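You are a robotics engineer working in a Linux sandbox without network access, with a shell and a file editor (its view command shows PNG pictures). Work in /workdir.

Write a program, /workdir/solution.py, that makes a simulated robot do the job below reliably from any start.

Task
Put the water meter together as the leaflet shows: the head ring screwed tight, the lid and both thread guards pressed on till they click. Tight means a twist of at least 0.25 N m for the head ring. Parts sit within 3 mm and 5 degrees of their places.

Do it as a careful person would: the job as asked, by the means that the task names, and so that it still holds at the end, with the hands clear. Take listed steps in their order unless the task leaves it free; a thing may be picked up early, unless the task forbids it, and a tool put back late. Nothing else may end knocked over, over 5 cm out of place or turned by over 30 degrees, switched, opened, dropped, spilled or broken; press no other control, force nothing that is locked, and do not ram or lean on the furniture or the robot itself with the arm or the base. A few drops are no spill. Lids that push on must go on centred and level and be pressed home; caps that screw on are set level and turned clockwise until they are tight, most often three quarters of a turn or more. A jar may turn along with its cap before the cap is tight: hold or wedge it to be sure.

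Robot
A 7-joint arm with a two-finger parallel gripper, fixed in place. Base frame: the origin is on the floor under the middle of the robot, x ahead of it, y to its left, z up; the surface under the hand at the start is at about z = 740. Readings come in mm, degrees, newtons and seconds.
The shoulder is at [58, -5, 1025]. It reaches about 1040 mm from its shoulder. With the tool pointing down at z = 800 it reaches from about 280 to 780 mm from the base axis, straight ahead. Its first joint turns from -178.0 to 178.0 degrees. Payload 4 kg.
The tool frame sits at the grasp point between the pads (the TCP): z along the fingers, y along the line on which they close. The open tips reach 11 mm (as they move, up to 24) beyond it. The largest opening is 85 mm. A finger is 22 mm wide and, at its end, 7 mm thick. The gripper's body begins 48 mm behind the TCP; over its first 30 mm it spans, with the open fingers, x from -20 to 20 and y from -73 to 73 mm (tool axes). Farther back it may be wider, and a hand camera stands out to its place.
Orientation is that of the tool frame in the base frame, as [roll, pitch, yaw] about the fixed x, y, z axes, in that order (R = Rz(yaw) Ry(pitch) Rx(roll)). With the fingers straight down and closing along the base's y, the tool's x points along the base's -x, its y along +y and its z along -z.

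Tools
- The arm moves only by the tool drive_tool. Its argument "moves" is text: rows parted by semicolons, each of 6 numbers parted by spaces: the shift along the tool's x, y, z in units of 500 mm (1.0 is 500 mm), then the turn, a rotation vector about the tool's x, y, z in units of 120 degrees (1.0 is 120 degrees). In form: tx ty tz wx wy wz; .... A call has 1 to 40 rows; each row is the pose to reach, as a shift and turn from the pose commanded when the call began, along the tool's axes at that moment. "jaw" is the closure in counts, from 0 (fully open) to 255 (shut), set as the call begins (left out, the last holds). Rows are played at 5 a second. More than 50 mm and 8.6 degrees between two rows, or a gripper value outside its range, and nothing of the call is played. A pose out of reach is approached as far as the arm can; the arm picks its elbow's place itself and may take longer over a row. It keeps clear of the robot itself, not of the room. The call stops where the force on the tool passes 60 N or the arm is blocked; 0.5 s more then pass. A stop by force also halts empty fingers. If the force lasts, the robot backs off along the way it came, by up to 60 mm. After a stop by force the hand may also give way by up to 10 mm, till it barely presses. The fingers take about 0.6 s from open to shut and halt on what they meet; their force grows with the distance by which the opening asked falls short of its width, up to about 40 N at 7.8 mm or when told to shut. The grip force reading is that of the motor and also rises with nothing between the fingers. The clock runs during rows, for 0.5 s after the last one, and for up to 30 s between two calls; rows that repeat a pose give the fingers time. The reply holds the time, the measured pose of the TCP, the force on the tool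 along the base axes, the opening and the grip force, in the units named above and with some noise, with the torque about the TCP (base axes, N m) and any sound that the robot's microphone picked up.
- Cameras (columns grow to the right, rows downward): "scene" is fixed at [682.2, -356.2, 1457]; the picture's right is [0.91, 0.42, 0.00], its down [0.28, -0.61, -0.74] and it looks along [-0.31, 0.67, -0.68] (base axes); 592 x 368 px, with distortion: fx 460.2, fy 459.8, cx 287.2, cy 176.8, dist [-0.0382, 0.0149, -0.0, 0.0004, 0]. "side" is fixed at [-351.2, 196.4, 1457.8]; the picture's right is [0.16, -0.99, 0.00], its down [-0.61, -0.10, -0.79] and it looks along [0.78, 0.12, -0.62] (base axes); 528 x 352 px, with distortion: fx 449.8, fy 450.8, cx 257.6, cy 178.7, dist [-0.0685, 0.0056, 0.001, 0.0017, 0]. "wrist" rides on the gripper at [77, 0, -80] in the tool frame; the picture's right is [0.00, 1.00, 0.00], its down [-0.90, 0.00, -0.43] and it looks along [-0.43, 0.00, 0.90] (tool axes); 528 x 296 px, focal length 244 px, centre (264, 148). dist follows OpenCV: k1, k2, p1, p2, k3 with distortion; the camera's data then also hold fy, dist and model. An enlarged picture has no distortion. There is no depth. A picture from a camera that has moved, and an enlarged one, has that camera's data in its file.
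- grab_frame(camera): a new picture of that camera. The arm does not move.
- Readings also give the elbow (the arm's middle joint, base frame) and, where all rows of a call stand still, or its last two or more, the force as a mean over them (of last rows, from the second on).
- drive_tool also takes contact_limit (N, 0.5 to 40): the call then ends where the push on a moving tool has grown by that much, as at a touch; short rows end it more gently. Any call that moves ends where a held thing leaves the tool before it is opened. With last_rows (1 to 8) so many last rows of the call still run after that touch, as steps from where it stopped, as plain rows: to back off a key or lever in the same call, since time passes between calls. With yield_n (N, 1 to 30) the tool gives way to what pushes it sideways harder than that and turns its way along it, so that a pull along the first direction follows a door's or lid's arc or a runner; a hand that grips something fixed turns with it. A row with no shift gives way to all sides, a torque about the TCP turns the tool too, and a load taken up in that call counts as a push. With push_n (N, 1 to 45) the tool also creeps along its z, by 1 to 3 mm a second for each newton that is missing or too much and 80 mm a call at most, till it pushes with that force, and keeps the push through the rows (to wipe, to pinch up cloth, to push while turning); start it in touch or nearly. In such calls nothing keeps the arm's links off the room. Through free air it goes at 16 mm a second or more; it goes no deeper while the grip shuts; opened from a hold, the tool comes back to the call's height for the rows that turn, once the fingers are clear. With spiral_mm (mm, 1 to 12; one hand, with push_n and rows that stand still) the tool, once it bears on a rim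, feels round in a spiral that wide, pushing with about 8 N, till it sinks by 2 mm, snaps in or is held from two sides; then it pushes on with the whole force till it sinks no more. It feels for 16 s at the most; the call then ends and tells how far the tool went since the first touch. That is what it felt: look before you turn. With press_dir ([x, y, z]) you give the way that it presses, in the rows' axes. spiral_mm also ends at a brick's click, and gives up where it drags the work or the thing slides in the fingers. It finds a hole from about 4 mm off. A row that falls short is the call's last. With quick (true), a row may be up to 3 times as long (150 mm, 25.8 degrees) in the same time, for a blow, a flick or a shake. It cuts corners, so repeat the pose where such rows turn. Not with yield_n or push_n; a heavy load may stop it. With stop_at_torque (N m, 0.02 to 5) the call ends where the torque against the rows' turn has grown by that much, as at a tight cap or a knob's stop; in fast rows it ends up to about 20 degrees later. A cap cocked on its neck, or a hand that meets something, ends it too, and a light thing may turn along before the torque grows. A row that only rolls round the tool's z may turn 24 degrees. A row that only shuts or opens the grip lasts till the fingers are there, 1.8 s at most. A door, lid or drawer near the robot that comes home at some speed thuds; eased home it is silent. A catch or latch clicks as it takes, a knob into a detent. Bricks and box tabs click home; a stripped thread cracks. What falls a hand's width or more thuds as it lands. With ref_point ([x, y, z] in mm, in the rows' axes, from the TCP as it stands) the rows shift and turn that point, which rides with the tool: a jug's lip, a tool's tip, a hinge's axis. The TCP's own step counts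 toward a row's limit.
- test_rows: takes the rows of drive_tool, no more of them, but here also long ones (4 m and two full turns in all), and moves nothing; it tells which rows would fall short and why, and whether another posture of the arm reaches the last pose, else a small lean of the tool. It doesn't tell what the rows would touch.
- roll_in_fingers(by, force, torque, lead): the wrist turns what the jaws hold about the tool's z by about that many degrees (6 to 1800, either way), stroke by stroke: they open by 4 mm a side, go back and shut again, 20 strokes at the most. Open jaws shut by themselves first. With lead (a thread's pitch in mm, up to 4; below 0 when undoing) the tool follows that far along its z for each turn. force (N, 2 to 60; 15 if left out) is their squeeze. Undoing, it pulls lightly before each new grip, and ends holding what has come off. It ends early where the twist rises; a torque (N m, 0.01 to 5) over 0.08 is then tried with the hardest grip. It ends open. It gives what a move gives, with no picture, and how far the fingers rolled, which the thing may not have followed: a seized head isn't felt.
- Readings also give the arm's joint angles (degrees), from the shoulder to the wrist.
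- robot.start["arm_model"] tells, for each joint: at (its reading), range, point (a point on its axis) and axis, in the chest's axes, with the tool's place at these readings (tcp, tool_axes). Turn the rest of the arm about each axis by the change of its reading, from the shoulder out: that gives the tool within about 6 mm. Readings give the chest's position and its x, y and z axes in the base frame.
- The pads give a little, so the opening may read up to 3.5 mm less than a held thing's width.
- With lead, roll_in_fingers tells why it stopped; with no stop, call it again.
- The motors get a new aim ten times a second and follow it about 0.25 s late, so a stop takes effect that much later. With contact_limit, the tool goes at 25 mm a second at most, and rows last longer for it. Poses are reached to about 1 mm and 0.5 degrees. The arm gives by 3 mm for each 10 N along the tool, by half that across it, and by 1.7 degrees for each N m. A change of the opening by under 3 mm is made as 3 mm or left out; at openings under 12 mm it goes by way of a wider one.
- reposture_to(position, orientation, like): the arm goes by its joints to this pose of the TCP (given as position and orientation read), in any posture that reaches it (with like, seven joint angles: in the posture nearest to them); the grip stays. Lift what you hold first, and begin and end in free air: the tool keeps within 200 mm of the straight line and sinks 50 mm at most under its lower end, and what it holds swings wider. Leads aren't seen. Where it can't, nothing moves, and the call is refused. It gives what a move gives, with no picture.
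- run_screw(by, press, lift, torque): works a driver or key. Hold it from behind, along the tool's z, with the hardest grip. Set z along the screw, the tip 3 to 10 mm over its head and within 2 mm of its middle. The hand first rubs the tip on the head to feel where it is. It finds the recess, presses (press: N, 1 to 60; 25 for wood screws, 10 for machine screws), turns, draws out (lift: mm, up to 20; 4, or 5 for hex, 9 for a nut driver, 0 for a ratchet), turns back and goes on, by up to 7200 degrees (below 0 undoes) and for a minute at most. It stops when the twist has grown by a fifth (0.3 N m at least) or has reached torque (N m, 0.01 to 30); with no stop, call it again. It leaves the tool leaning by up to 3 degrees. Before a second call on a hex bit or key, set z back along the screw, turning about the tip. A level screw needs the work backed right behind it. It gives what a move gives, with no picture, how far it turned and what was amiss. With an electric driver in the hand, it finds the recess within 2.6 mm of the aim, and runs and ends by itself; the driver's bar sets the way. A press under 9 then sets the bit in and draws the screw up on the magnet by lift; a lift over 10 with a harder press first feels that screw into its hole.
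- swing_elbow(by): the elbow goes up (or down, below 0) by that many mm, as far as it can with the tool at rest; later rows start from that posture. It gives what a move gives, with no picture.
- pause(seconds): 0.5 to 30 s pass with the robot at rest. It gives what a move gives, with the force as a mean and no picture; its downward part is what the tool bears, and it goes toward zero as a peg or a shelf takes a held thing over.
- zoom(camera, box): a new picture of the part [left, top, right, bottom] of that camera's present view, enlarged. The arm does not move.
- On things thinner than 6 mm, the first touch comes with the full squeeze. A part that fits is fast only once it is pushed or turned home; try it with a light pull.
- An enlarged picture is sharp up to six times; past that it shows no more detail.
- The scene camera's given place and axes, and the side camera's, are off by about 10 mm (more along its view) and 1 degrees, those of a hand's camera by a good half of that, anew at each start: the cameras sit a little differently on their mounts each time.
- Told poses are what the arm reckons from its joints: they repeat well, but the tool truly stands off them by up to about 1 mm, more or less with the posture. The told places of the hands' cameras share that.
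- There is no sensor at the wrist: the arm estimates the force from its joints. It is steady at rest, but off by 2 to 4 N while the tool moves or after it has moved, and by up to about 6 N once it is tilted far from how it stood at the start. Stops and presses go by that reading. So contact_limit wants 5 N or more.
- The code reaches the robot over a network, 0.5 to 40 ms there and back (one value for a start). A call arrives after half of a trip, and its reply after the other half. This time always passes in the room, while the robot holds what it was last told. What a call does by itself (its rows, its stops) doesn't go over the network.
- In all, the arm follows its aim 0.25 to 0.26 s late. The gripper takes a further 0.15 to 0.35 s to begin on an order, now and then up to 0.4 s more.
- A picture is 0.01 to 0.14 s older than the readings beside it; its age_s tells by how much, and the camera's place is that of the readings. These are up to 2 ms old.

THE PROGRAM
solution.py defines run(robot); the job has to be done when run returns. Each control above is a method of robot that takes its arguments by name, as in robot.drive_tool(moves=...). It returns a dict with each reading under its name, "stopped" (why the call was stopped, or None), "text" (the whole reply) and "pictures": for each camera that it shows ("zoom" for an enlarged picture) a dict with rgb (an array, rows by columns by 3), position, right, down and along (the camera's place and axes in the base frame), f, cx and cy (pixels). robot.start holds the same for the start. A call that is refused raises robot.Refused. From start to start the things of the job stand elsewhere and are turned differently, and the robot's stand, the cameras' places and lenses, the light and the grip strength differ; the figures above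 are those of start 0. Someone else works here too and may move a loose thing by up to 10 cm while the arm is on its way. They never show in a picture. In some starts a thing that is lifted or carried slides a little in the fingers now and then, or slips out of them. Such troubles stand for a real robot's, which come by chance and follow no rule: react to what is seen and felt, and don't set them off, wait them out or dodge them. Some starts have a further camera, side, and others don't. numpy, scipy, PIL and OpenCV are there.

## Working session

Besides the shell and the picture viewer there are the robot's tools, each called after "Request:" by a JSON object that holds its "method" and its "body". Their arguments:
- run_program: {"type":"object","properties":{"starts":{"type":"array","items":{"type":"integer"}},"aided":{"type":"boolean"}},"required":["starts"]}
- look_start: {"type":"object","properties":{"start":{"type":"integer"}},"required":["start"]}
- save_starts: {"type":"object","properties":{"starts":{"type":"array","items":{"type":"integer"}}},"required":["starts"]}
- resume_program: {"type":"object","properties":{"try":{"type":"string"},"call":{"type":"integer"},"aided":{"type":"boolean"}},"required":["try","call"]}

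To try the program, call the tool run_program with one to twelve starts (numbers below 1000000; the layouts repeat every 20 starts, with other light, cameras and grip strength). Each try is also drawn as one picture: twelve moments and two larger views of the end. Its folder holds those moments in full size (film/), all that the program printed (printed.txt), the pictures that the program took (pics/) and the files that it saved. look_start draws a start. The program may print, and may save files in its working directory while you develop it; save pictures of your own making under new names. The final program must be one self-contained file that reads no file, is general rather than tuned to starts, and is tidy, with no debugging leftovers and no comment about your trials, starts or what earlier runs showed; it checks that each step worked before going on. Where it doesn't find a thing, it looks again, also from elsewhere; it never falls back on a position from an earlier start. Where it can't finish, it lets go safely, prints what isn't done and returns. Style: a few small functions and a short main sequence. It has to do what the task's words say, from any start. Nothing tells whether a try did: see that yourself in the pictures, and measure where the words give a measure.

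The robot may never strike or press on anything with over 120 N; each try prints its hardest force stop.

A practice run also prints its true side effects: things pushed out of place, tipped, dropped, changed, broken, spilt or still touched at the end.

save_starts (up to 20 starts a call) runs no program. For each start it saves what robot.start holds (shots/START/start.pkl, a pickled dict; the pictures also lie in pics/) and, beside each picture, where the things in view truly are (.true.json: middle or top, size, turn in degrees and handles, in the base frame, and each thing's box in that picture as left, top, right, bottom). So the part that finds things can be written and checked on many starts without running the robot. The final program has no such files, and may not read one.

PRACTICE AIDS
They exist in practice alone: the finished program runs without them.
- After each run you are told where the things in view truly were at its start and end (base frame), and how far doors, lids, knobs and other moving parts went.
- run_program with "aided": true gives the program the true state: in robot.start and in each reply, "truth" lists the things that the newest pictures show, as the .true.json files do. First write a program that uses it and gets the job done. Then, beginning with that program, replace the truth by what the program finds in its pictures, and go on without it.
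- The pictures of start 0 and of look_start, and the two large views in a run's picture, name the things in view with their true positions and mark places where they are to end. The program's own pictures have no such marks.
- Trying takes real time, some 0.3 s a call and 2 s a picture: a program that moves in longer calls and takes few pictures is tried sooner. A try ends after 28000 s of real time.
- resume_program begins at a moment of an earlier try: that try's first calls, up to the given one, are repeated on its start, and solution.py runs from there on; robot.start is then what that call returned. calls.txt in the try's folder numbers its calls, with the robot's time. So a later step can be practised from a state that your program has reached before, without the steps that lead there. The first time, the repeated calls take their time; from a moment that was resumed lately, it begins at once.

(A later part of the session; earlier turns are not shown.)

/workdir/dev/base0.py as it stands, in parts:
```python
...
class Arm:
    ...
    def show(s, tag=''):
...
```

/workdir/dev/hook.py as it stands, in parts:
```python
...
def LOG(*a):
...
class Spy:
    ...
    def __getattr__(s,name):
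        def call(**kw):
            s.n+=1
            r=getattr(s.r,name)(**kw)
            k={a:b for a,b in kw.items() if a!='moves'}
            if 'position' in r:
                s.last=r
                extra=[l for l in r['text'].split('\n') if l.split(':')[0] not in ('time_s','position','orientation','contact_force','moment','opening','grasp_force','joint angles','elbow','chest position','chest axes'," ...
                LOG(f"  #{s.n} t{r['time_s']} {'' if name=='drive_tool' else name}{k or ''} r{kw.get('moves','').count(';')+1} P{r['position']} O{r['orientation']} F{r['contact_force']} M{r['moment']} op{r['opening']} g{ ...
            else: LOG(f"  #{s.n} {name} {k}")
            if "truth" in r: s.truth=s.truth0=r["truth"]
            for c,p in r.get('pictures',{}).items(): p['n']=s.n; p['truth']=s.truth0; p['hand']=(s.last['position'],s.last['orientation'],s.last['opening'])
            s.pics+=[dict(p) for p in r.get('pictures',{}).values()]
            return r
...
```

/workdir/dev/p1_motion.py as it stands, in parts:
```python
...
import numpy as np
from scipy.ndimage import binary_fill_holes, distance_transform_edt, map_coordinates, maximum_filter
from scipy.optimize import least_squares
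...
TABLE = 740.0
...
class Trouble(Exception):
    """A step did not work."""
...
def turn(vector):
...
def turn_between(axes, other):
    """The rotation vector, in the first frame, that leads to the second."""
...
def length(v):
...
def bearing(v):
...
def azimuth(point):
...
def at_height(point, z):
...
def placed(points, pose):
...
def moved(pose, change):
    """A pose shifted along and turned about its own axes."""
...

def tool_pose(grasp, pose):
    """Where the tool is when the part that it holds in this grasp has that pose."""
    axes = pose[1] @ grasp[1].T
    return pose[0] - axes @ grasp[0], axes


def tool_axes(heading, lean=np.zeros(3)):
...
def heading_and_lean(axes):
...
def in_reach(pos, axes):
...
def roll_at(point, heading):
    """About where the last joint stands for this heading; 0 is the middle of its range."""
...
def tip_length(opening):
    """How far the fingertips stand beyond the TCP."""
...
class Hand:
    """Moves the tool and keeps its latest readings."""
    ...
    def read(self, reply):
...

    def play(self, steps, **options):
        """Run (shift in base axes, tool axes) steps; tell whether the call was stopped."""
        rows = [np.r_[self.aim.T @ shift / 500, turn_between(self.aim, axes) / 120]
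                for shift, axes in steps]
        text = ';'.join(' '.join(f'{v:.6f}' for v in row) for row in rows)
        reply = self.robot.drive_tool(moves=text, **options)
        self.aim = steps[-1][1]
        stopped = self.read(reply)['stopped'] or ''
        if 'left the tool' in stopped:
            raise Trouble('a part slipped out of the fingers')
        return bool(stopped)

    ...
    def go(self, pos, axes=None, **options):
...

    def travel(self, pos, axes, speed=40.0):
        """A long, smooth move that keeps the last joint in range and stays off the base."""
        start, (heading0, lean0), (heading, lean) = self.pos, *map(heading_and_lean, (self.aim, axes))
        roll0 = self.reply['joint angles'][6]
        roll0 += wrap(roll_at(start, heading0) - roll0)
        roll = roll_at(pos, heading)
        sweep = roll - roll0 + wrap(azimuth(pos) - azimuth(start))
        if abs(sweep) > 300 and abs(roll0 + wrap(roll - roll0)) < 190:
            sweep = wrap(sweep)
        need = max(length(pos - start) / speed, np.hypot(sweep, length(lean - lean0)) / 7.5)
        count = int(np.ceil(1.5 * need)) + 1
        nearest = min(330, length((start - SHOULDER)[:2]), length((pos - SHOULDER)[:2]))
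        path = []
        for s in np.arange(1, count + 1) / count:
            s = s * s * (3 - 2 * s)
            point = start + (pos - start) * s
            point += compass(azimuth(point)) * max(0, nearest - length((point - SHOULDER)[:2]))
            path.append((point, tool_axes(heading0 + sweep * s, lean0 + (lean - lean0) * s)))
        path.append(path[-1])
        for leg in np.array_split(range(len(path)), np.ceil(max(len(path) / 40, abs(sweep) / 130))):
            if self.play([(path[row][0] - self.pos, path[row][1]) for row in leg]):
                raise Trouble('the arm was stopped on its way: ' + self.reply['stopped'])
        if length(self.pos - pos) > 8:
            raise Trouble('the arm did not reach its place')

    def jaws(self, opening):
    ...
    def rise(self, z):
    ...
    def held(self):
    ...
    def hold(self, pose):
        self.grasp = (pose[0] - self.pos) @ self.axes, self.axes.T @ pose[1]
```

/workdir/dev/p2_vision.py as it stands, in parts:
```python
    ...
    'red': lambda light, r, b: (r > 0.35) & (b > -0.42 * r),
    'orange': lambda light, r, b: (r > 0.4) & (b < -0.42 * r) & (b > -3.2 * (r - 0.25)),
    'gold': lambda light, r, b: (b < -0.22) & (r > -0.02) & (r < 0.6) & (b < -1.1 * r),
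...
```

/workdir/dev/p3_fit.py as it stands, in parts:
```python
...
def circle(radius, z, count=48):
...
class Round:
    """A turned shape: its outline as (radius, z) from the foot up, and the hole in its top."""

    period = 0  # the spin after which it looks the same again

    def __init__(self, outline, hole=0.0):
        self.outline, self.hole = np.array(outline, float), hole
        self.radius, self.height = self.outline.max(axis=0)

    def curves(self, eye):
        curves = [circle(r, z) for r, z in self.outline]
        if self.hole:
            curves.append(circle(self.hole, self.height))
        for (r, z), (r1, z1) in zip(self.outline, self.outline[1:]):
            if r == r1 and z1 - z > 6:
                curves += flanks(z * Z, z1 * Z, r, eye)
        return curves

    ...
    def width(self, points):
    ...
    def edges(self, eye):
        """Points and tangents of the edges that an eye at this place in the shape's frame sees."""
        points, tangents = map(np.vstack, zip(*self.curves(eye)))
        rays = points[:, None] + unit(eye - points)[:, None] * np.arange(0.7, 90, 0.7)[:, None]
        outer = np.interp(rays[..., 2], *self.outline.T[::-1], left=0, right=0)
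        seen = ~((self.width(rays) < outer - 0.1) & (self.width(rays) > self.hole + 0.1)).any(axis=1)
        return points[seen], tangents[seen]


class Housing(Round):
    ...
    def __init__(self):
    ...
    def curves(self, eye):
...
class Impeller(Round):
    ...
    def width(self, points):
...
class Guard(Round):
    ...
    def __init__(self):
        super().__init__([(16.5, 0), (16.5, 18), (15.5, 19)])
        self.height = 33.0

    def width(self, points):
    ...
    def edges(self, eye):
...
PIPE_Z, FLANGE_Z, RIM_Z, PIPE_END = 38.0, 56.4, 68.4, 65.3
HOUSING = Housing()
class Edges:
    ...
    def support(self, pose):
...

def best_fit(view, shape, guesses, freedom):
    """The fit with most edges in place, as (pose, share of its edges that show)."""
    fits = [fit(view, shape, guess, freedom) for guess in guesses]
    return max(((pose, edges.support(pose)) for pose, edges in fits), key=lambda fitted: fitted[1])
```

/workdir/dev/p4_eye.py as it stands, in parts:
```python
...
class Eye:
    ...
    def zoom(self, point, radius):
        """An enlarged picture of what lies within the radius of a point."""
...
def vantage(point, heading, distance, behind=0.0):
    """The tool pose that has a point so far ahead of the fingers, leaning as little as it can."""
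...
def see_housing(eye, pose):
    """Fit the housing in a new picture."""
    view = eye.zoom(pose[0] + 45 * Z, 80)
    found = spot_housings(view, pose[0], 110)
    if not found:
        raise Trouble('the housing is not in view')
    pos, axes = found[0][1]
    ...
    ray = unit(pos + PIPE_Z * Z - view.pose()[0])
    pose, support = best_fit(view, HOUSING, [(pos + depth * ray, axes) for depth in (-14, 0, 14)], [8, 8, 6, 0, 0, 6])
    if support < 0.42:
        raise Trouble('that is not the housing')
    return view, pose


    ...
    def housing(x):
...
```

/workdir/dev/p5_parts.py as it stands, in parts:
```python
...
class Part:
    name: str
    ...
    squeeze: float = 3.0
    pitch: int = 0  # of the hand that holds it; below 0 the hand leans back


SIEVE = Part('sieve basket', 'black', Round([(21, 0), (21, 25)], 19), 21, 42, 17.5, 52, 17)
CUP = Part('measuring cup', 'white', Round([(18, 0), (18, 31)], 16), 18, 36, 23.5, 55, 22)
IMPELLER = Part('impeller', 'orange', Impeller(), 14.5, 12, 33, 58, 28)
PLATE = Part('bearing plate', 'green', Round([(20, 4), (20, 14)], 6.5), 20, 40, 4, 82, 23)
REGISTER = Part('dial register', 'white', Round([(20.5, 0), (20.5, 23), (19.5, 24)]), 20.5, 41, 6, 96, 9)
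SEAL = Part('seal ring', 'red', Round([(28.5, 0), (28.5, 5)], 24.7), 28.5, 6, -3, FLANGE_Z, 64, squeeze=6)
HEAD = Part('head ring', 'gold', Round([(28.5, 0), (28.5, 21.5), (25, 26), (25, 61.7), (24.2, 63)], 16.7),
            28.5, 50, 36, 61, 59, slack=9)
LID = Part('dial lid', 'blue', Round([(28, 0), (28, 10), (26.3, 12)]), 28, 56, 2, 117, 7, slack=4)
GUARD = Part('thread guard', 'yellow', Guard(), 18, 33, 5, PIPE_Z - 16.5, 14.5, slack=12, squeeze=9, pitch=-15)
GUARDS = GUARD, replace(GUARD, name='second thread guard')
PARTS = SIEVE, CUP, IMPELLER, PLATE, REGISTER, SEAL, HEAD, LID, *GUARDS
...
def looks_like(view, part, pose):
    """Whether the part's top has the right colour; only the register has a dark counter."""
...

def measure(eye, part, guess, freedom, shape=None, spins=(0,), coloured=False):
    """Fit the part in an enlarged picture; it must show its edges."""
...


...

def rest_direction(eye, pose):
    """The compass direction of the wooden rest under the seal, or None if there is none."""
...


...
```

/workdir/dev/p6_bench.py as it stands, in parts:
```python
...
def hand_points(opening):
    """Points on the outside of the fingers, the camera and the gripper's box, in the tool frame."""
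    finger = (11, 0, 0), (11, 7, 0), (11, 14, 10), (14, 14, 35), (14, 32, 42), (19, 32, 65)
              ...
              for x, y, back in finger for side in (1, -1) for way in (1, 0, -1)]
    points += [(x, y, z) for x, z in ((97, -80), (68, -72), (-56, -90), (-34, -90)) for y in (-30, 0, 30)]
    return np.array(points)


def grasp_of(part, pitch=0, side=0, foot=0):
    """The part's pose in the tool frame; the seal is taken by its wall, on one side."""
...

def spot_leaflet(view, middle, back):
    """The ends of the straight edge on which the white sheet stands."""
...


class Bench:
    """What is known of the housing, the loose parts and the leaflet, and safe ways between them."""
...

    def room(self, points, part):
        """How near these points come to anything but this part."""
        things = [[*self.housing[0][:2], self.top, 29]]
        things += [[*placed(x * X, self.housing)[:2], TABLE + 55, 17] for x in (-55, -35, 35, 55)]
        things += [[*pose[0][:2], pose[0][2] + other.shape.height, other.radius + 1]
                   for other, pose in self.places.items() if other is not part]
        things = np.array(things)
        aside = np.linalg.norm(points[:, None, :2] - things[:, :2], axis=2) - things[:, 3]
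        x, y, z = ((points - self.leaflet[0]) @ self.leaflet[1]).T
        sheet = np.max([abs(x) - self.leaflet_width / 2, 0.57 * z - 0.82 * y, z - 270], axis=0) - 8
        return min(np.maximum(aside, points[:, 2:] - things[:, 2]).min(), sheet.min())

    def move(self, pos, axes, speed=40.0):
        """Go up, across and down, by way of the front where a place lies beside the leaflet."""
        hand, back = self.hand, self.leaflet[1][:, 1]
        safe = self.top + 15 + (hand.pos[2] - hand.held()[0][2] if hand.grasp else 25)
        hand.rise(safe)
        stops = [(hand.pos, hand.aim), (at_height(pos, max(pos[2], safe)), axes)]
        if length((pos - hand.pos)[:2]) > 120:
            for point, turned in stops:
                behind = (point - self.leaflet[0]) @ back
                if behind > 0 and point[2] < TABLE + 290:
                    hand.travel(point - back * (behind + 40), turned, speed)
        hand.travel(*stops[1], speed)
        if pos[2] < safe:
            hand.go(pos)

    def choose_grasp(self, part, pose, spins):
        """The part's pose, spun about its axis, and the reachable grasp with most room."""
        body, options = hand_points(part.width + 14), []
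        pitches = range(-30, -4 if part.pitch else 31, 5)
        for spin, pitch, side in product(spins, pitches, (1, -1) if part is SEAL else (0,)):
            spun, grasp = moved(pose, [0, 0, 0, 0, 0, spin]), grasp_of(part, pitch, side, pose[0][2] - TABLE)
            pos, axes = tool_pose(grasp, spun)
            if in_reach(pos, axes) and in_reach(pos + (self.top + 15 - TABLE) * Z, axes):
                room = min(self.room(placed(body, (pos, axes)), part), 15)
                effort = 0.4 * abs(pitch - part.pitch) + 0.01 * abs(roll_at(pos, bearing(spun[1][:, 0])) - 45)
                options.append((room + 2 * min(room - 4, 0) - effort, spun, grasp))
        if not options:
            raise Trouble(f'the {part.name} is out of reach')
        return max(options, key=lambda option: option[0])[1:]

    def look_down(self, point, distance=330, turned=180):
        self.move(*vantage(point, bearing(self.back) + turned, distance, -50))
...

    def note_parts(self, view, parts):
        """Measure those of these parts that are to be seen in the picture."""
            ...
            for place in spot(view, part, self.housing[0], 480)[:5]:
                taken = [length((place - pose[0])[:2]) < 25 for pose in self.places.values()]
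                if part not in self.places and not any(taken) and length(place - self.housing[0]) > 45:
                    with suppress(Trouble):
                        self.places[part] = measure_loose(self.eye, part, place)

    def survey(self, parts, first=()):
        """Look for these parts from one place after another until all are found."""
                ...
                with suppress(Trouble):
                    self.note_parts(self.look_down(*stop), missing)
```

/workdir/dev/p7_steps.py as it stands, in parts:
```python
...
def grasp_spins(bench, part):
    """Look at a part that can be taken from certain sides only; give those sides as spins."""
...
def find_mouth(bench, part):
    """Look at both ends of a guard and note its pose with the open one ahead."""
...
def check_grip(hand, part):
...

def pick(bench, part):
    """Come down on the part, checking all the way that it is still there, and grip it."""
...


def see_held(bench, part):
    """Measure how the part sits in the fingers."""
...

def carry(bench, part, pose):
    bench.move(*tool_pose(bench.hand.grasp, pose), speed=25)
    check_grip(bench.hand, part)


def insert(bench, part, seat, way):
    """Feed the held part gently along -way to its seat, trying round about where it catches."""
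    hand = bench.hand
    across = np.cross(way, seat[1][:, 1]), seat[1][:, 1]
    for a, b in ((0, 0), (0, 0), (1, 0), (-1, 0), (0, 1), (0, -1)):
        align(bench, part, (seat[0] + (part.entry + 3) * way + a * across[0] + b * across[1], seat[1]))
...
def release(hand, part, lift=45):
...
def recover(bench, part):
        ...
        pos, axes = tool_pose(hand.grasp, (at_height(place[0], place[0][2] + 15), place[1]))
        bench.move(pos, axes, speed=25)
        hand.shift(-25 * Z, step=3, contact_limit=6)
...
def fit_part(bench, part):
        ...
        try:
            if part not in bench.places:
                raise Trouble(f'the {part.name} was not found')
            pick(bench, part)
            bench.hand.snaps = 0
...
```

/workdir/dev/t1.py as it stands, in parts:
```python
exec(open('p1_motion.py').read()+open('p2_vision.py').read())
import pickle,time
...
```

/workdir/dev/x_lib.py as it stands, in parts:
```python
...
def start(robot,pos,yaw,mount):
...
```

```bash
cd /workdir/dev; cp -r /workdir/dev /workdir/dev_v1; python3 - <<'E'
import re
def sub(f,a,b):
    s=open(f).read(); assert s.count(a)==1,(f,a,s.count(a)); open(f,'w').write(s.replace(a,b))
# ---- motion
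sub('p1_motion.py','''from scipy.ndimage import binary_fill_holes, distance_transform_edt, map_coordinates, maximum_filter''','from scipy.ndimage import map_coordinates, maximum_filter')
sub('p1_motion.py','''def tool_pose(grasp''','''def relative(pose, frame):
    return (pose[0] - frame[0]) @ frame[1], frame[1].T @ pose[1]


def tool_pose(grasp''')
sub('p1_motion.py','''        self.grasp = (pose[0] - self.pos) @ self.axes, self.axes.T @ pose[1]''','''        self.grasp = relative(pose, (self.pos, self.axes))''')
sub('p1_motion.py','''    def play(self, steps, **options):
        """Run (shift in base axes, tool axes) steps; tell whether the call was stopped."""
        rows = [np.r_[self.aim.T @ shift / 500, turn_between(self.aim, axes) / 120]
                for shift, axes in steps]
        text = ';'.join(' '.join(f'{v:.6f}' for v in row) for row in rows)
        reply = self.robot.drive_tool(moves=text, **options)
''','''    def rows(self, steps):
        rows = [np.r_[self.aim.T @ shift / 500, turn_between(self.aim, axes) / 120] for shift, axes in steps]
        return ';'.join(' '.join(f'{v:.6f}' for v in row) for row in rows)

    def play(self, steps, **options):
        """Run (shift in base axes, tool axes) steps; tell whether the call was stopped."""
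        reply = self.robot.drive_tool(moves=self.rows(steps), **options)
''')
sub('p1_motion.py','''    def travel(self, pos, axes, speed=40.0):
        """A long, smooth move that keeps the last joint in range and stays off the base."""''','''    def route(self, pos, axes, speed=40.0):
        """The poses of a long, smooth move that keeps the last joint in range and stays off the base."""''')
sub('p1_motion.py','''        path.append(path[-1])
        for leg in np.array_split(range(len(path)), np.ceil(max(len(path) / 40, abs(sweep) / 130))):
            if self.play([(path[row][0] - self.pos, path[row][1]) for row in leg]):
                raise Trouble('the arm was stopped on its way: ' + self.reply['stopped'])
        if length(self.pos - pos) > 8:
            raise Trouble('the arm did not reach its place')
''','''        return path + path[-1:]

    def follow(self, path):
        turned = sum(length(turn_between(a[1], b[1])) for a, b in zip(path, path[1:]))
        for leg in np.array_split(range(len(path)), np.ceil(max(len(path) / 40, turned / 130))):
            if self.play([(path[row][0] - self.pos, path[row][1]) for row in leg]):
                raise Trouble('the arm was stopped on its way: ' + self.reply['stopped'])
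        if length(self.pos - path[-1][0]) > 8:
            raise Trouble('the arm did not reach its place')

    def travel(self, pos, axes):
        self.follow(self.route(pos, axes))

    def can_reach(self, pos, axes):
        steps = [(point - self.pos, turned) for point, turned in self.route(pos, axes)[::-3][::-1]]
        return 'short' not in self.robot.test_rows(moves=self.rows(steps))['text']
''')
sub('p2_vision.py','''(r > 0.4) & (b < -0.42 * r) & (b > -3.2 * (r - 0.25))''','''(r > 0.38) & (b < -0.42 * r) & (b > -7 * (r - 0.28))''')
# ---- shapes
sub('p3_fit.py','''    """A turned shape: its outline as (radius, z) from the foot up, and the hole in its top."""''','''    """A turned shape: its outline as (radius, z) from the foot up, and the holes in its top and foot."""''')
sub('p3_fit.py','''    def __init__(self, outline, hole=0.0):
        self.outline, self.hole = np.array(outline, float), hole
        self.radius, self.height = self.outline.max(axis=0)
''','''    def __init__(self, outline, hole=0.0, socket=0.0):
        self.outline, self.hole, self.socket = np.array(outline, float), hole, socket
        self.radius, self.height = self.outline.max(axis=0)
        self.hull = np.vstack([circle(r * share, z, 16)[0] for r, z in self.outline for share in (1, 0.4)])
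''')
sub('p3_fit.py','''        if self.hole:
            curves.append(circle(self.hole, self.height))
''','''        curves += [circle(r, z) for r, z in ((self.hole, self.height), (self.socket, 0)) if r]
''')
sub('p3_fit.py','''        seen = ~((self.width(rays) < outer - 0.1) & (self.width(rays) > self.hole + 0.1)).any(axis=1)''','''        seen = (self.width(rays) >= outer - 0.1).all(axis=1)''')
sub('p3_fit.py','''        self.height = 33.0
''','''        self.height, self.hull = 33.0, placed(self.hull, self.MOUTH)
''')
sub('p3_fit.py','''def best_fit(view, shape, guesses, freedom):
    """The fit with most edges in place, as (pose, share of its edges that show)."""
    fits = [fit(view, shape, guess, freedom) for guess in guesses]
    return max(((pose, edges.support(pose)) for pose, edges in fits), key=lambda fitted: fitted[1])
''','''def ranked_fits(view, shape, guesses, least):
    """Fit (guess, freedom) pairs; give the poses with at least this share of edges in place, best first."""
    fits = [fit(view, shape, *guess) for guess in guesses]
    fits = [(pose, edges.support(pose), len(edges.points)) for pose, edges in fits]
    return [pose for pose, share, _ in sorted(fits, key=lambda f: (0.5 - f[1]) * f[2]) if share >= least]
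''')
sub('p4_eye.py','''    pose, support = best_fit(view, HOUSING, [(pos + depth * ray, axes) for depth in (-14, 0, 14)], [8, 8, 6, 0, 0, 6])
    if support < 0.42:
        raise Trouble('that is not the housing')
    return view, pose
''','''    guesses = [((pos + depth * ray, axes), [8, 8, 6, 0, 0, 6]) for depth in (-14, 0, 14)]
    for pose in ranked_fits(view, HOUSING, guesses, 0.42):
        return view, pose
    raise Trouble('that is not the housing')
''')
# ---- parts
s=open('p5_parts.py').read()
s=s.replace('''    pitch: int = 0  # of the hand that holds it; below 0 the hand leans back
''','''    pitch: int = 0  # of the hand that holds it; below 0 the hand leans back
    falls: tuple = (-90, -180)  # how far it may lie tipped about its y after a fall

    def middle(self, pose):
        return placed(self.shape.height / 2 * Z, pose)

    def resting(self, place, heading, tip=0):
        """Its pose with the middle over a place, tipped by an angle, and touching the table."""
        axes = turn(heading * Z) @ turn(tip * Y)
        foot = place - self.middle((np.zeros(3), axes))
        return at_height(foot, TABLE - (self.shape.hull @ axes[2]).min()), axes
''')
s=s.replace("14.5, 12, 33, 58, 28)","14.5, 12, 33, 58, 28, falls=(-90,))")
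s=s.replace("Round([(20, 4), (20, 14)], 6.5), 20, 40, 4, 82, 23)","Round([(15, 0), (15, 4), (20, 4), (20, 14)], 6.5, 6.5),\n             20, 40, 4, 82, 23, falls=(-180,))")
s=s.replace("28.5, 6, -3, FLANGE_Z, 64, squeeze=6)","28.5, 6, -3, FLANGE_Z, 64,\n            squeeze=6, falls=())")
s=s.replace("61, 59, slack=9)","61, 59, slack=10, falls=(-95,))").replace("117, 7, slack=4)","117, 7,\n           slack=4, falls=(-180,))")
s=s.replace("14.5, slack=12, squeeze=9, pitch=-15)","14.5,\n             slack=12, squeeze=9, pitch=-15, falls=(-90,))")
a=s.index('def measure(eye'); b=s.index('def rest_direction')
s=s[:a]+'''def measure(eye, part, guess, freedom, shape=None, coloured=False):
    """Fit the part in an enlarged picture; it must show its edges."""
    view = eye.zoom(part.middle(guess), np.hypot(part.radius, part.shape.height / 2) + max(freedom[:3]) + 4)
    return recognise(view, part, [(guess, freedom)], shape, coloured)


def recognise(view, part, guesses, shape=None, coloured=True):
    for pose in ranked_fits(view, shape or part.shape, guesses, 0.4 if part is SEAL else 0.5):
        if not coloured or looks_like(view, part, pose):
            return pose
    raise Trouble(f'the {part.name} is not where it was expected')


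def on_table(part, pose, slide, spin):
    """The freedom of a part to slide on the table, and to spin where that shows."""
    up = abs(pose[1][2])
    return np.r_[slide - (slide - 0.6) * up ** 2, spin * up * [1, 1, bool(part.shape.period)]]


def measure_loose(eye, part, place, fallen=False):
    """The pose of a part that stands near this place on the table, or may have fallen over there."""
    view = eye.zoom(at_height(place, TABLE + part.shape.height / 2), np.hypot(part.radius, part.shape.height / 2) + 16)
    if part is SEAL:
        return recognise(view, part, [((at_height(place, TABLE + 6), np.eye(3)), [8, 8, 8, 0, 0, 0])])
    poses = [part.resting(place, heading) for heading in np.arange(0, part.shape.period or 1, 26)]
    for tip in part.falls * fallen:
        headings = range(0, 1 if tip == -180 else 45 if part in GUARDS else 360, 24)
        rolls = (-17, 0, 17) if part is IMPELLER else (0,)
        poses += [moved(part.resting(place, heading, tip), [0, 0, 0, 0, 0, roll])
                  for heading, roll in product(headings, rolls)]
    return recognise(view, part, [(pose, on_table(part, pose, 11, 14)) for pose in poses])


'''+s[b:]
open('p5_parts.py','w').write(s)
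# ---- bench
s=open('p6_bench.py').read()
s=s.replace('''    """Points on the outside of the fingers, the camera and the gripper's box, in the tool frame."""''','''    """Points on the outside of the fingers, the camera, the gripper's box and the wrist, in the tool frame."""''')
s=s.replace('''    points += [(x, y, z) for x, z in ((97, -80), (68, -72), (-56, -90), (-34, -90)) for y in (-30, 0, 30)]
    return np.array(points)
''','''    points += [(x, y, z) for x, z in ((100, -78), (68, -70), (-59, -87), (-34, -87)) for y in (-30, 0, 30)]
    return np.vstack([points] + [circle(55, z, 8)[0] for z in (-140, -195, -250, -310)])
''')
s=s.replace('''def spot_leaflet(''','''def fallen_grasp(part, pose, heading, pitch):
    """The grasp that has the low corner of each pad just under the middle of a fallen part's side."""
    axes = tool_axes(heading) @ turn(pitch * Y)
    corner = np.array([-11 * pitch / 45, 0, tip_length(part.width)])
    side = placed((part.grip + part.shape.height) / 2 * Z, pose)
    lowest = TABLE + 1 + (11 - corner[0]) * axes[2, 0] * -1
    return relative(pose, (at_height(side, max(side[2] - 8, lowest)) - axes @ corner, axes))


def spot_leaflet(''')
a=s.index('    def room('); b=s.index('    def look_down')
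s=s[:a]+'''    def room(self, points, part):
        """How near these points come to anything on the table but this part."""
        things = [[*self.housing[0][:2], self.top, 29]]
        things += [[*placed(x * X, self.housing)[:2], TABLE + 55, 17] for x in (-55, -35, 35, 55)]
        for other, pose in self.places.items():
            if other is not part:
                hull, middle = placed(other.shape.hull, pose), other.middle(pose)
                things.append([*middle[:2], hull[:, 2].max(), np.hypot(*(hull - middle)[:, :2].T).max() + 1])
        things = np.array(things)
        aside = np.linalg.norm(points[:, None, :2] - things[:, :2], axis=2) - things[:, 3]
        x, y, z = ((points - self.leaflet[0]) @ self.leaflet[1]).T
        sheet = np.max([abs(x) - self.leaflet_width / 2, 0.57 * z - 0.82 * y, z - 270], axis=0) - 8
        return min(np.maximum(aside, points[:, 2:] - things[:, 2]).min(), sheet.min())

    def stops(self, pos, axes):
        """The poses to pass on the way to this one: by the front where a place lies beside the leaflet."""
        back, stops = self.leaflet[1][:, 1], []
        if length((pos - self.hand.pos)[:2]) > 120:
            for point, turned in ((self.hand.pos, self.hand.aim), (pos, axes)):
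                behind = (point - self.leaflet[0]) @ back
                if behind > 0 and point[2] < TABLE + 290:
                    stops.append((point - back * (behind + 40), turned))
        return stops + [(pos, axes)]

    def move(self, pos, axes):
        """Go up, across and down."""
        hand = self.hand
        safe = self.top + 15 + (hand.pos[2] - hand.held()[0][2] if hand.grasp else 25)
        hand.rise(safe)
        for stop in self.stops(at_height(pos, max(pos[2], safe)), axes):
            hand.travel(*stop)
        if pos[2] < safe:
            hand.go(pos)

    def skim(self, part, pos, axes):
        """Take the held part to over this pose, slowly and no higher than the things below require."""
        hand = self.hand
        body = np.vstack([hand_points(part.width), placed(part.shape.hull, hand.grasp)])

        def height(point, turned):
            lowest = TABLE + 18 - (body @ turned[2]).min()
            free = (z for z in lowest + np.arange(0, 130, 10)
                    if self.room(placed(body, (at_height(point, z), turned)), part) > 9)
            return next(free, lowest + 130)

        for stop in self.stops(pos, axes):
            path = [(hand.pos, hand.aim)] + hand.route(*stop, speed=16)
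            heights, rows = np.array([height(*pose) for pose in path]), np.arange(len(path))
            heights = (heights - 12 * np.maximum(abs(rows - rows[:, None]) - 1, 0)).max(axis=1)
            hand.go(at_height(hand.pos, heights[0]), step=10)
            hand.follow([(at_height(point, z), turned) for (point, turned), z in zip(path, heights)][1:])

    def roomiest(self, part, options):
        """Sort (pose, grasp, effort) options by the room for the hand, less the effort."""
        body, rated = hand_points(part.width + 14), []
        for pose, grasp, effort in options:
            pos, axes = tool_pose(grasp, pose)
            points = placed(body, (pos, axes))
            if points[:, 2].min() > TABLE and all(in_reach(pos + up * Z, axes) for up in (0, self.top + 15 - TABLE)):
                room = min(self.room(points, part), 15)
                effort += 0.01 * abs(roll_at(pos, heading_and_lean(axes)[0]) - 45)
                rated.append((room + 2 * min(room - 4, 0) - effort, pose, grasp))
        if not rated:
            raise Trouble(f'the {part.name} is out of reach')
        return [option[1:] for option in sorted(rated, key=lambda option: -option[0])]

    def choose_grasp(self, part, spins):
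        """The part's pose, spun about its axis, and the grasp for it."""
        pose = self.places[part]
        pitches, sides = range(-30, -4 if part.pitch else 31, 5), (1, -1) if part is SEAL else (0,)
        return self.roomiest(part, [(moved(pose, [0, 0, 0, 0, 0, spin]), grasp_of(part, pitch, side, pose[0][2] - TABLE),
                                     0.4 * abs(pitch - part.pitch))
                                    for spin, pitch, side in product(spins, pitches, sides)])[0]

    def choose_fallen_grasp(self, part):
        """A grasp from which the hand can pitch far forward, with the pose of the part to go with it."""
        pose, options = self.places[part], []
        if tilt(pose) > 150:
            poses = [part.resting(part.middle(pose), heading, -180) for heading in range(0, 360, 15)]
            rests = [(pose, bearing(pose[1][:, 1]) - 90) for pose in poses]
        else:
            headings = bearing(-pose[1][:, 2]) + np.arange(0, 360, 45 if part in GUARDS else 360)
            rests = [(part.resting(part.middle(pose), heading, -90) if part in GUARDS else pose, heading)
                     for heading in headings]
        for (pose, heading), pitch in product(rests, range(-45 if -90 not in part.falls else -30, 1, 5)):
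            options.append((pose, fallen_grasp(part, pose, heading, pitch), 0.3 * pitch))
        return self.roomiest(part, options)[0]

    def choose_rest(self, part, tips):
        """The tool pose that sets the held part down in the open, tipped as little as can be."""
        hand, options = self.hand, []
        here, tool = part.middle(hand.held()), (hand.pos, hand.axes)
        level = part.resting(here, bearing(hand.axes[:, 1]) - 90, -tilt(hand.held()))
        grasp = relative((hand.held()[0], level[1]), tool)
        for x, y in product((-60, 0, 60), repeat=2):
            place = here + x * X + y * Y
            clear = self.room(place + circle(part.radius + 12, 0, 12)[0] - (place[2] - TABLE) * Z, part)
            if clear > 0 and (x == y == 0 or (place - self.housing[0]) @ self.back > -130):
                for tip, heading, drop in product(tips, range(0, 360, 20), (0, 6, 12)):
                    pos, axes = part.resting(place, heading, tip)
                    options.append(((pos + drop * Z, axes), grasp, -0.4 * tip + 0.5 * drop + 0.02 * np.hypot(x, y)))
        for pose, _ in self.roomiest(part, options)[:60:4]:
            if hand.can_reach(*tool_pose(grasp, (pose[0] + 20 * Z, pose[1]))):
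                return tool_pose(grasp, pose)
        raise Trouble(f'there is no room to turn the {part.name} over')

'''+s[b:]
s=s.replace('def note_parts(self, view, parts):','def note_parts(self, view, parts, fallen):').replace("measure_loose(self.eye, part, place)","measure_loose(self.eye, part, place, fallen)").replace("self.note_parts(self.look_down(*stop), missing)","self.note_parts(self.look_down(*stop), missing, bool(first))")
s=s.replace("taken = [length((place - pose[0])[:2]) < 25 for pose in self.places.values()]","taken = [length((place - other.middle(pose))[:2]) < 25 for other, pose in self.places.items()]")
open('p6_bench.py','w').write(s)
# ---- steps
s=open('p7_steps.py').read()
a=s.index('def pick('); b=s.index('def see_held')
s=s[:a]+'''def grip(bench, part, pose, grasp):
    """Come down on the part, checking all the way that it is still there, and grip it."""
    hand = bench.hand
    hand.jaws(part.width + (10 if part is SEAL else 14))
    pos, axes = tool_pose(grasp, pose)
    bench.move(pos + 70 * Z, axes)
    for height in (max(part.shape.height - part.grip + 12, 25), 0, None):
        pose = measure(bench.eye, part, pose, on_table(part, pose, 4, 6))
        if height is not None:
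            pos, axes = tool_pose(grasp, pose)
            if hand.go(pos + height * Z, axes, contact_limit=6):
                raise Trouble(f'the fingers met something at the {part.name}')
    hand.hold(pose)
    hand.grasp[0][1] = grasp[0][1]
    hand.jaws(part.width - part.squeeze)
    check_grip(hand, part)


def turn_over(bench, part, tips):
    """Grip a fallen part with the hand leaning back, and set it down with the hand leaning forward."""
    hand = bench.hand
    grip(bench, part, *bench.choose_fallen_grasp(part))
    pos, axes = bench.choose_rest(part, tips)
    bench.skim(part, pos, axes)
    hand.go(pos + 4 * Z, step=10, contact_limit=6)
    hand.go(pos, step=2, contact_limit=6)
    place = part.middle(hand.held())
    release(hand, part)
    del bench.places[part]
    bench.survey([part], first=[at_height(place, TABLE)])


def stand_up(bench, part):
    """See to it that the part stands the right way up; a long one gets there by way of its side."""
    for _ in range(4):
        if part not in bench.places:
            raise Trouble(f'the {part.name} was not found')
        pose = bench.places[part]
        if tilt(pose) > 30:
            bench.move(*vantage(part.middle(pose), bearing(-pose[1][:, 2]), 130, -20))
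            pose = bench.places[part] = measure_loose(bench.eye, part, part.middle(pose), fallen=True)
        if tilt(pose) < 30:
            return
        turn_over(bench, part, [-90] if tilt(pose) > 150 and -90 in part.falls else range(0, -71, -5))
    raise Trouble(f'the {part.name} does not stand up')


def pick(bench, part):
    stand_up(bench, part)
    spins = np.arange(0, 360, part.shape.period or 10)
    if part in GUARDS:
        find_mouth(bench, part)
        spins = [0]
    if part is SEAL:
        place = bench.places[part][0]
        bench.move(*vantage(place, azimuth(place) - 90, 150, 30))
        spins = grasp_spins(bench, part)
    grip(bench, part, *bench.choose_grasp(part, spins))


'''+s[b:]
s=s.replace('''def carry(bench, part, pose):
    bench.move(*tool_pose(bench.hand.grasp, pose), speed=25)
    check_grip(bench.hand, part)
''','''def carry(bench, part, pose):
    """Take the part low over the table, and lift it only beside the meter."""
    hand = bench.hand
    pos, axes = tool_pose(hand.grasp, pose)
    away = at_height(hand.held()[0] - pose[0], 0)
    bench.skim(part, pos + away * min(1, 105 / length(away)) * (part not in GUARDS), axes)
    hand.rise(pos[2])
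    hand.go(pos)
    check_grip(hand, part)
''')
s=s.replace('''            if part not in bench.places:
                raise Trouble(f'the {part.name} was not found')
            pick(bench, part)''','''            pick(bench, part)''')
s=s.replace("bench.move(pos, axes, speed=25)","bench.move(pos, axes)")
open('p7_steps.py','w').write(s)
E
cat > x_log.py <<'E'
_run,_recognise,_ranked=run,recognise,ranked_fits
G={}
def caller(): return '<'.join(f.name for f in traceback.extract_stack()[-3::-1][:5] if f.name not in('w','measure','run','_run','<module>','fit_part','recognise'))
_fit=fit
def fit(view,shape,guess,freedom):
    p,e=_fit(view,shape,guess,freedom); G['cand'].append((e.support(p),p,len(e.points),guess)); return p,e
def recognise(view,part,guesses,*a,**k):
    G['cand']=[]; p=None; R=G['robot']
    try:
        p=_recognise(view,part,guesses,*a,**k); return p
    finally:
        if G['cand']:
            ok=p is not None
            s,p,n,g=max(G['cand'],key=lambda c:(c[1] is p,c[0]))
            R.fits.append((len(R.pics)-1,part.name+' '+caller().split('<')[0]+('' if ok else ' NO'),p))
            T=[t for t in getattr(R,'truth0',[]) if t['name'] in part.name]
            LOG(f"see#{R.n}",'ok' if ok else 'no' if 'note_parts' in caller() else 'NO',part.name,caller(),part.middle(p),'d',(p[0]-g[0])@g[1],'rot',turn_between(g[1],p[1]),'tilt',round(tilt(p),1),'sup',round(s,2),'col',looks_like(view,part,p),*[('T',t['centre'],t['tilt']) for t in T])
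def _ti(self,*a):
    Exception.__init__(self,*a)
    if 'note_parts' not in caller(): LOG('TROUBLE',*a,caller())
Trouble.__init__=_ti
def trace(f,show=False):
    def w(*a,**k):
        if not show: LOG('==',f.__name__,*[x.name for x in a if isinstance(x,Part)],'#',G['robot'].n)
        r=f(*a,**k)
        if show: LOG('->',f.__name__,show(r,*a))
        return r
    return w
for n in ('fit_part','recover','turn_over'): globals()[n]=trace(globals()[n])
calibrate=trace(calibrate,lambda r,eye,p:(r[0],round(bearing(r[1][:,0]),2),eye.mount))
spot_leaflet=trace(spot_leaflet,lambda r,*a:(r[0][0],round(bearing(r[0][1][:,0])),round(r[1])))
mouth_contrast=trace(mouth_contrast,lambda r,*a:round(r,3))
rest_direction=trace(rest_direction,lambda r,*a:r)
seal_is_down=trace(seal_is_down,lambda r,*a:r)
press=trace(press,lambda r,h,*a:(h.snaps,h.force))
insert=trace(insert,lambda r,b,part,seat,way:(b.hand.held()[0]-seat[0])@seat[1])
def _hp(pos,axes):
    h,l=heading_and_lean(axes); return pos,'head',round(h),'pitch',round(turn_between(tool_axes(h),axes)[1])
Bench.choose_grasp=trace(Bench.choose_grasp,lambda r,*a:_hp(*tool_pose(r[1],r[0])))
Bench.choose_fallen_grasp=trace(Bench.choose_fallen_grasp,lambda r,*a:_hp(*tool_pose(r[1],r[0])))
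Bench.choose_rest=trace(Bench.choose_rest,lambda r,b,*a:(_hp(*r),'tip',round(tilt((0,r[1]@b.hand.grasp[1])))))
_bi=Bench.__init__
def bi(s,h): G['bench']=s; _bi(s,h)
Bench.__init__=bi
def run(robot):
    robot=G['robot']=Spy(robot); robot.fits=[]; G['cand']=[]; t=time.time(); c=time.process_time()
    try: _run(robot); LOG('END')
    except Exception: LOG(traceback.format_exc()); print('CRASH')
    b=G['bench']; LOG('real',round(time.time()-t),'cpu',round(time.process_time()-c))
    for p in robot.pics: p['rgb']=cv2.imencode('.png',p['rgb'])[1]
    pickle.dump(dict(pics=robot.pics,truth=robot.start.get('truth'),housing=getattr(b,'housing',None),mount=b.eye.mount,fits=robot.fits,leaflet=getattr(b,'leaflet',None)),open('data.pkl','wb'))
E
sed -i 's/else: LOG(f"  #{s.n} {name} {k}")/else: LOG(f"  #{s.n} {name} {k}",r["text"].replace("\\n"," | ") if name=="test_rows" else "")/' hook.py
cat > x_4.py <<'E'
# experiment: lay parts down / flip them, then stand them up again
PLAN={0:[(CUP,2),(HEAD,1),(GUARD,1)],1:[(REGISTER,2),(IMPELLER,1),(LID,1)],2:[(SIEVE,2),(PLATE,1)]}
def lay(b,part,first):
    hand=b.hand; pose=b.places[part]
    if tilt(pose)<30:
        if part in GUARDS: rests=[(moved(pose,[0,0,0,0,0,s]),bearing(pose[1][:,0])+s) for s in (0,180)]
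        else: rests=[(moved(pose,[0,0,0,0,0,s]),bearing(pose[1][:,0])+s) for s in np.arange(0,360,part.shape.period or 20)]
        flat=-90 not in part.falls
        o=[(p,fallen_grasp(part,p,h,pt),0.3*pt) for p,h in rests for pt in range(-45 if flat else -30,1,5)]
        tips=[125,120,115,110] if flat else [-part.falls[0]]
    else:
        h=bearing(pose[1][:,2]); o=[(pose,fallen_grasp(part,pose,h,pt),0.3*pt) for pt in range(-30,1,5)]; tips=[180,170,160,150]
    grip(b,part,*b.roomiest(part,o)[0])
    G['flip']=tilt(pose)>30
    pos,axes=b.choose_rest(part,tips); b.skim(part,pos,axes)
    hand.go(pos + 4 * Z, step=10, contact_limit=6); hand.go(pos, step=2, contact_limit=6)
    place=at_height(part.middle(hand.held()),TABLE); release(hand,part); del b.places[part]
    b.survey([part],first=[place])
    for h in (0,-90,-180) if part in b.places else ():
        m=part.middle(b.places[part]); b.move(*vantage(m,azimuth(m)-90+h,130,-20))
        with suppress(Trouble): b.places[part]=measure_loose(b.eye,part,m,True)
_tilt=tilt
def _run(robot):
    global tilt
    k=[t for t in robot.start['truth'] if t['name']=='sieve basket'][0]['centre'][0]
    plan=PLAN[{473:0,318:1,422:2}[int(k)]]
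    hand=Hand(robot); b=Bench(hand); b.survey(PARTS)
    cr=Bench.choose_rest
    for part,n in plan:
        try:
            for i in range(n):
                LOG('== lay',part.name,i,robot.n)
                def cr2(s,part,tips):
                    global tilt
                    tilt=lambda p:-_tilt(p)
                    try: return cr(s,part,tips)
                    finally: tilt=_tilt
                Bench.choose_rest=cr2
                lay(b,part,i==0)
            Bench.choose_rest=cr
            LOG('== stand',part.name,robot.n); stand_up(b,part)
        except Trouble:
            hand.jaws(min(hand.opening+12,85)); hand.grasp=None; hand.rise(TABLE+150)
E
./build.sh x_log.py x_4.py
```

```text
1392 ../solution.py
```

Request:
{"method": "run_program", "body": {"starts": [3,4,5], "aided": true}}

```text
start 3: the program ran to its end; ended at 216 s after 142 calls; force stops 0; side effects: none; picture: runs/029_start3/film.png
truly, at the start (base frame, mm): sieve basket middle [473.0, 576.0, 752.0], turned -42.0 degrees; measuring cup middle [282.0, 346.0, 755.0], turned -150.0 degrees; impeller middle [340.0, 219.0, 763.0], turned -178.0 degrees; bearing plate middle [388.0, 396.0, 747.0], turned 54.0 degrees; dial register middle [392.0, 518.0, 752.0], turned 8.0 degrees; seal ring middle [527.0, 195.0, 752.0], turned -45.0 degrees; head ring middle [619.0, 257.0, 771.0], turned 176.0 degrees; dial lid middle [746.0, 138.0, 746.0], turned 175.0 degrees; thread guard middle [385.0, 292.0, 756.0], turned -94.0 degrees; thread guard middle [544.0, 287.0, 756.0], turned -126.0 degrees
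truly, at the end (base frame, mm): sieve basket middle [473.0, 576.0, 752.0], turned -42.0 degrees; measuring cup middle [280.0, 428.0, 755.0], turned -148.0 degrees; impeller middle [340.0, 219.0, 763.0], turned -178.0 degrees; bearing plate middle [388.0, 396.0, 747.0], turned 54.0 degrees; dial register middle [392.0, 518.0, 752.0], turned 8.0 degrees; seal ring middle [527.0, 195.0, 752.0], turned -45.0 degrees; head ring middle [682.0, 263.0, 771.0], turned -85.0 degrees; dial lid middle [746.0, 138.0, 746.0], turned 175.0 degrees; thread guard middle [385.0, 292.0, 756.0], turned -94.0 degrees; thread guard middle [599.0, 253.0, 749.0], turned 38.0 degrees; leaflet middle [724.0, 445.0, 873.0], turned -40.0 degrees; scrap tray middle [795.0, -18.0, 754.0], turned -45.0 degrees; trap cover middle [926.0, 50.0, 762.0], turned -45.0 degrees

start 4: the program ran to its end; ended at 435 s after 229 calls; force stops 0; side effects: none; picture: runs/029_start4/film.png
truly, at the start (base frame, mm): sieve basket middle [318.0, 531.0, 752.0], turned -51.0 degrees; measuring cup middle [576.0, 289.0, 755.0], turned 48.0 degrees; impeller middle [536.0, 508.0, 763.0], turned 9.0 degrees; bearing plate middle [382.0, 473.0, 747.0], turned 83.0 degrees; dial register middle [261.0, 302.0, 752.0], turned 19.0 degrees; seal ring middle [527.0, 195.0, 752.0], turned -45.0 degrees; head ring middle [451.0, 536.0, 771.0], turned -24.0 degrees; dial lid middle [761.0, 180.0, 746.0], turned -9.0 degrees; thread guard middle [337.0, 289.0, 756.0], turned -105.0 degrees; thread guard middle [444.0, 167.0, 756.0], turned -86.0 degrees; seal tin middle [92.0, 643.0, 748.0], turned -45.0 degrees; brown mailer right inner wall middle [16.0, 713.0, 741.0], turned to 0.0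 degrees (shut 90.0, open 0.0)
truly, at the end (base frame, mm): sieve basket middle [318.0, 531.0, 752.0], turned -51.0 degrees; measuring cup middle [576.0, 289.0, 755.0], turned 48.0 degrees; impeller middle [536.0, 505.0, 755.0], turned 30.0 degrees; bearing plate middle [382.0, 473.0, 747.0], turned 83.0 degrees; dial register middle [324.0, 374.0, 752.0], turned 4.0 degrees; seal ring middle [527.0, 195.0, 752.0], turned -45.0 degrees; head ring middle [451.0, 536.0, 771.0], turned -24.0 degrees; dial lid middle [756.0, 166.0, 746.0], turned 41.0 degrees; thread guard middle [337.0, 289.0, 756.0], turned -105.0 degrees; thread guard middle [444.0, 167.0, 756.0], turned -86.0 degrees; scrap tray middle [795.0, -18.0, 754.0], turned -45.0 degrees; trap cover middle [926.0, 50.0, 762.0], turned -45.0 degrees; leaflet middle [769.0, 491.0, 873.0], turned -50.0 degrees; clogged strainer middle [1085.0, -124.0, 768.0], turned -45.0 degrees
truly, parts that move: brown mailer right inner wall turns from 90 (shut) to 0 (open) degrees: 0 at the start, 0 to 0 on the way, 0 at the end; brown mailer right wall top turns from 90 (shut) to 0 (open) degrees: 0 at the start, 0 to 0 on the way, 0 at the end

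start 5: the program ran to its end; ended at 282 s after 184 calls; force stops 0; side effects: none; picture: runs/029_start5/film.png
truly, at the start (base frame, mm): sieve basket middle [422.0, -79.0, 752.0], turned -92.0 degrees; measuring cup middle [404.0, 43.0, 755.0], turned -139.0 degrees; impeller middle [353.0, 143.0, 763.0], turned -79.0 degrees; bearing plate middle [317.0, -91.0, 747.0], turned 141.0 degrees; dial register middle [549.0, -237.0, 752.0], turned -105.0 degrees; seal ring middle [410.0, -234.0, 752.0], turned -90.0 degrees; head ring middle [515.0, 24.0, 771.0], turned -35.0 degrees; dial lid middle [388.0, -373.0, 746.0], turned -150.0 degrees; thread guard middle [336.0, -21.0, 756.0], turned -162.0 degrees; thread guard middle [460.0, -172.0, 756.0], turned -139.0 degrees; seal tin middle [420.0, 390.0, 748.0], turned -90.0 degrees
truly, at the end (base frame, mm): sieve basket middle [402.0, -80.0, 752.0], turned -48.0 degrees; measuring cup middle [404.0, 43.0, 755.0], turned -139.0 degrees; impeller middle [353.0, 143.0, 763.0], turned -79.0 degrees; bearing plate middle [284.0, -124.0, 747.0], turned 140.0 degrees; dial register middle [549.0, -237.0, 752.0], turned -105.0 degrees; seal ring middle [410.0, -234.0, 752.0], turned -90.0 degrees; head ring middle [515.0, 24.0, 771.0], turned -35.0 degrees; dial lid middle [388.0, -373.0, 746.0], turned -150.0 degrees; thread guard middle [336.0, -21.0, 756.0], turned -162.0 degrees; thread guard middle [460.0, -172.0, 756.0], turned -139.0 degrees
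```

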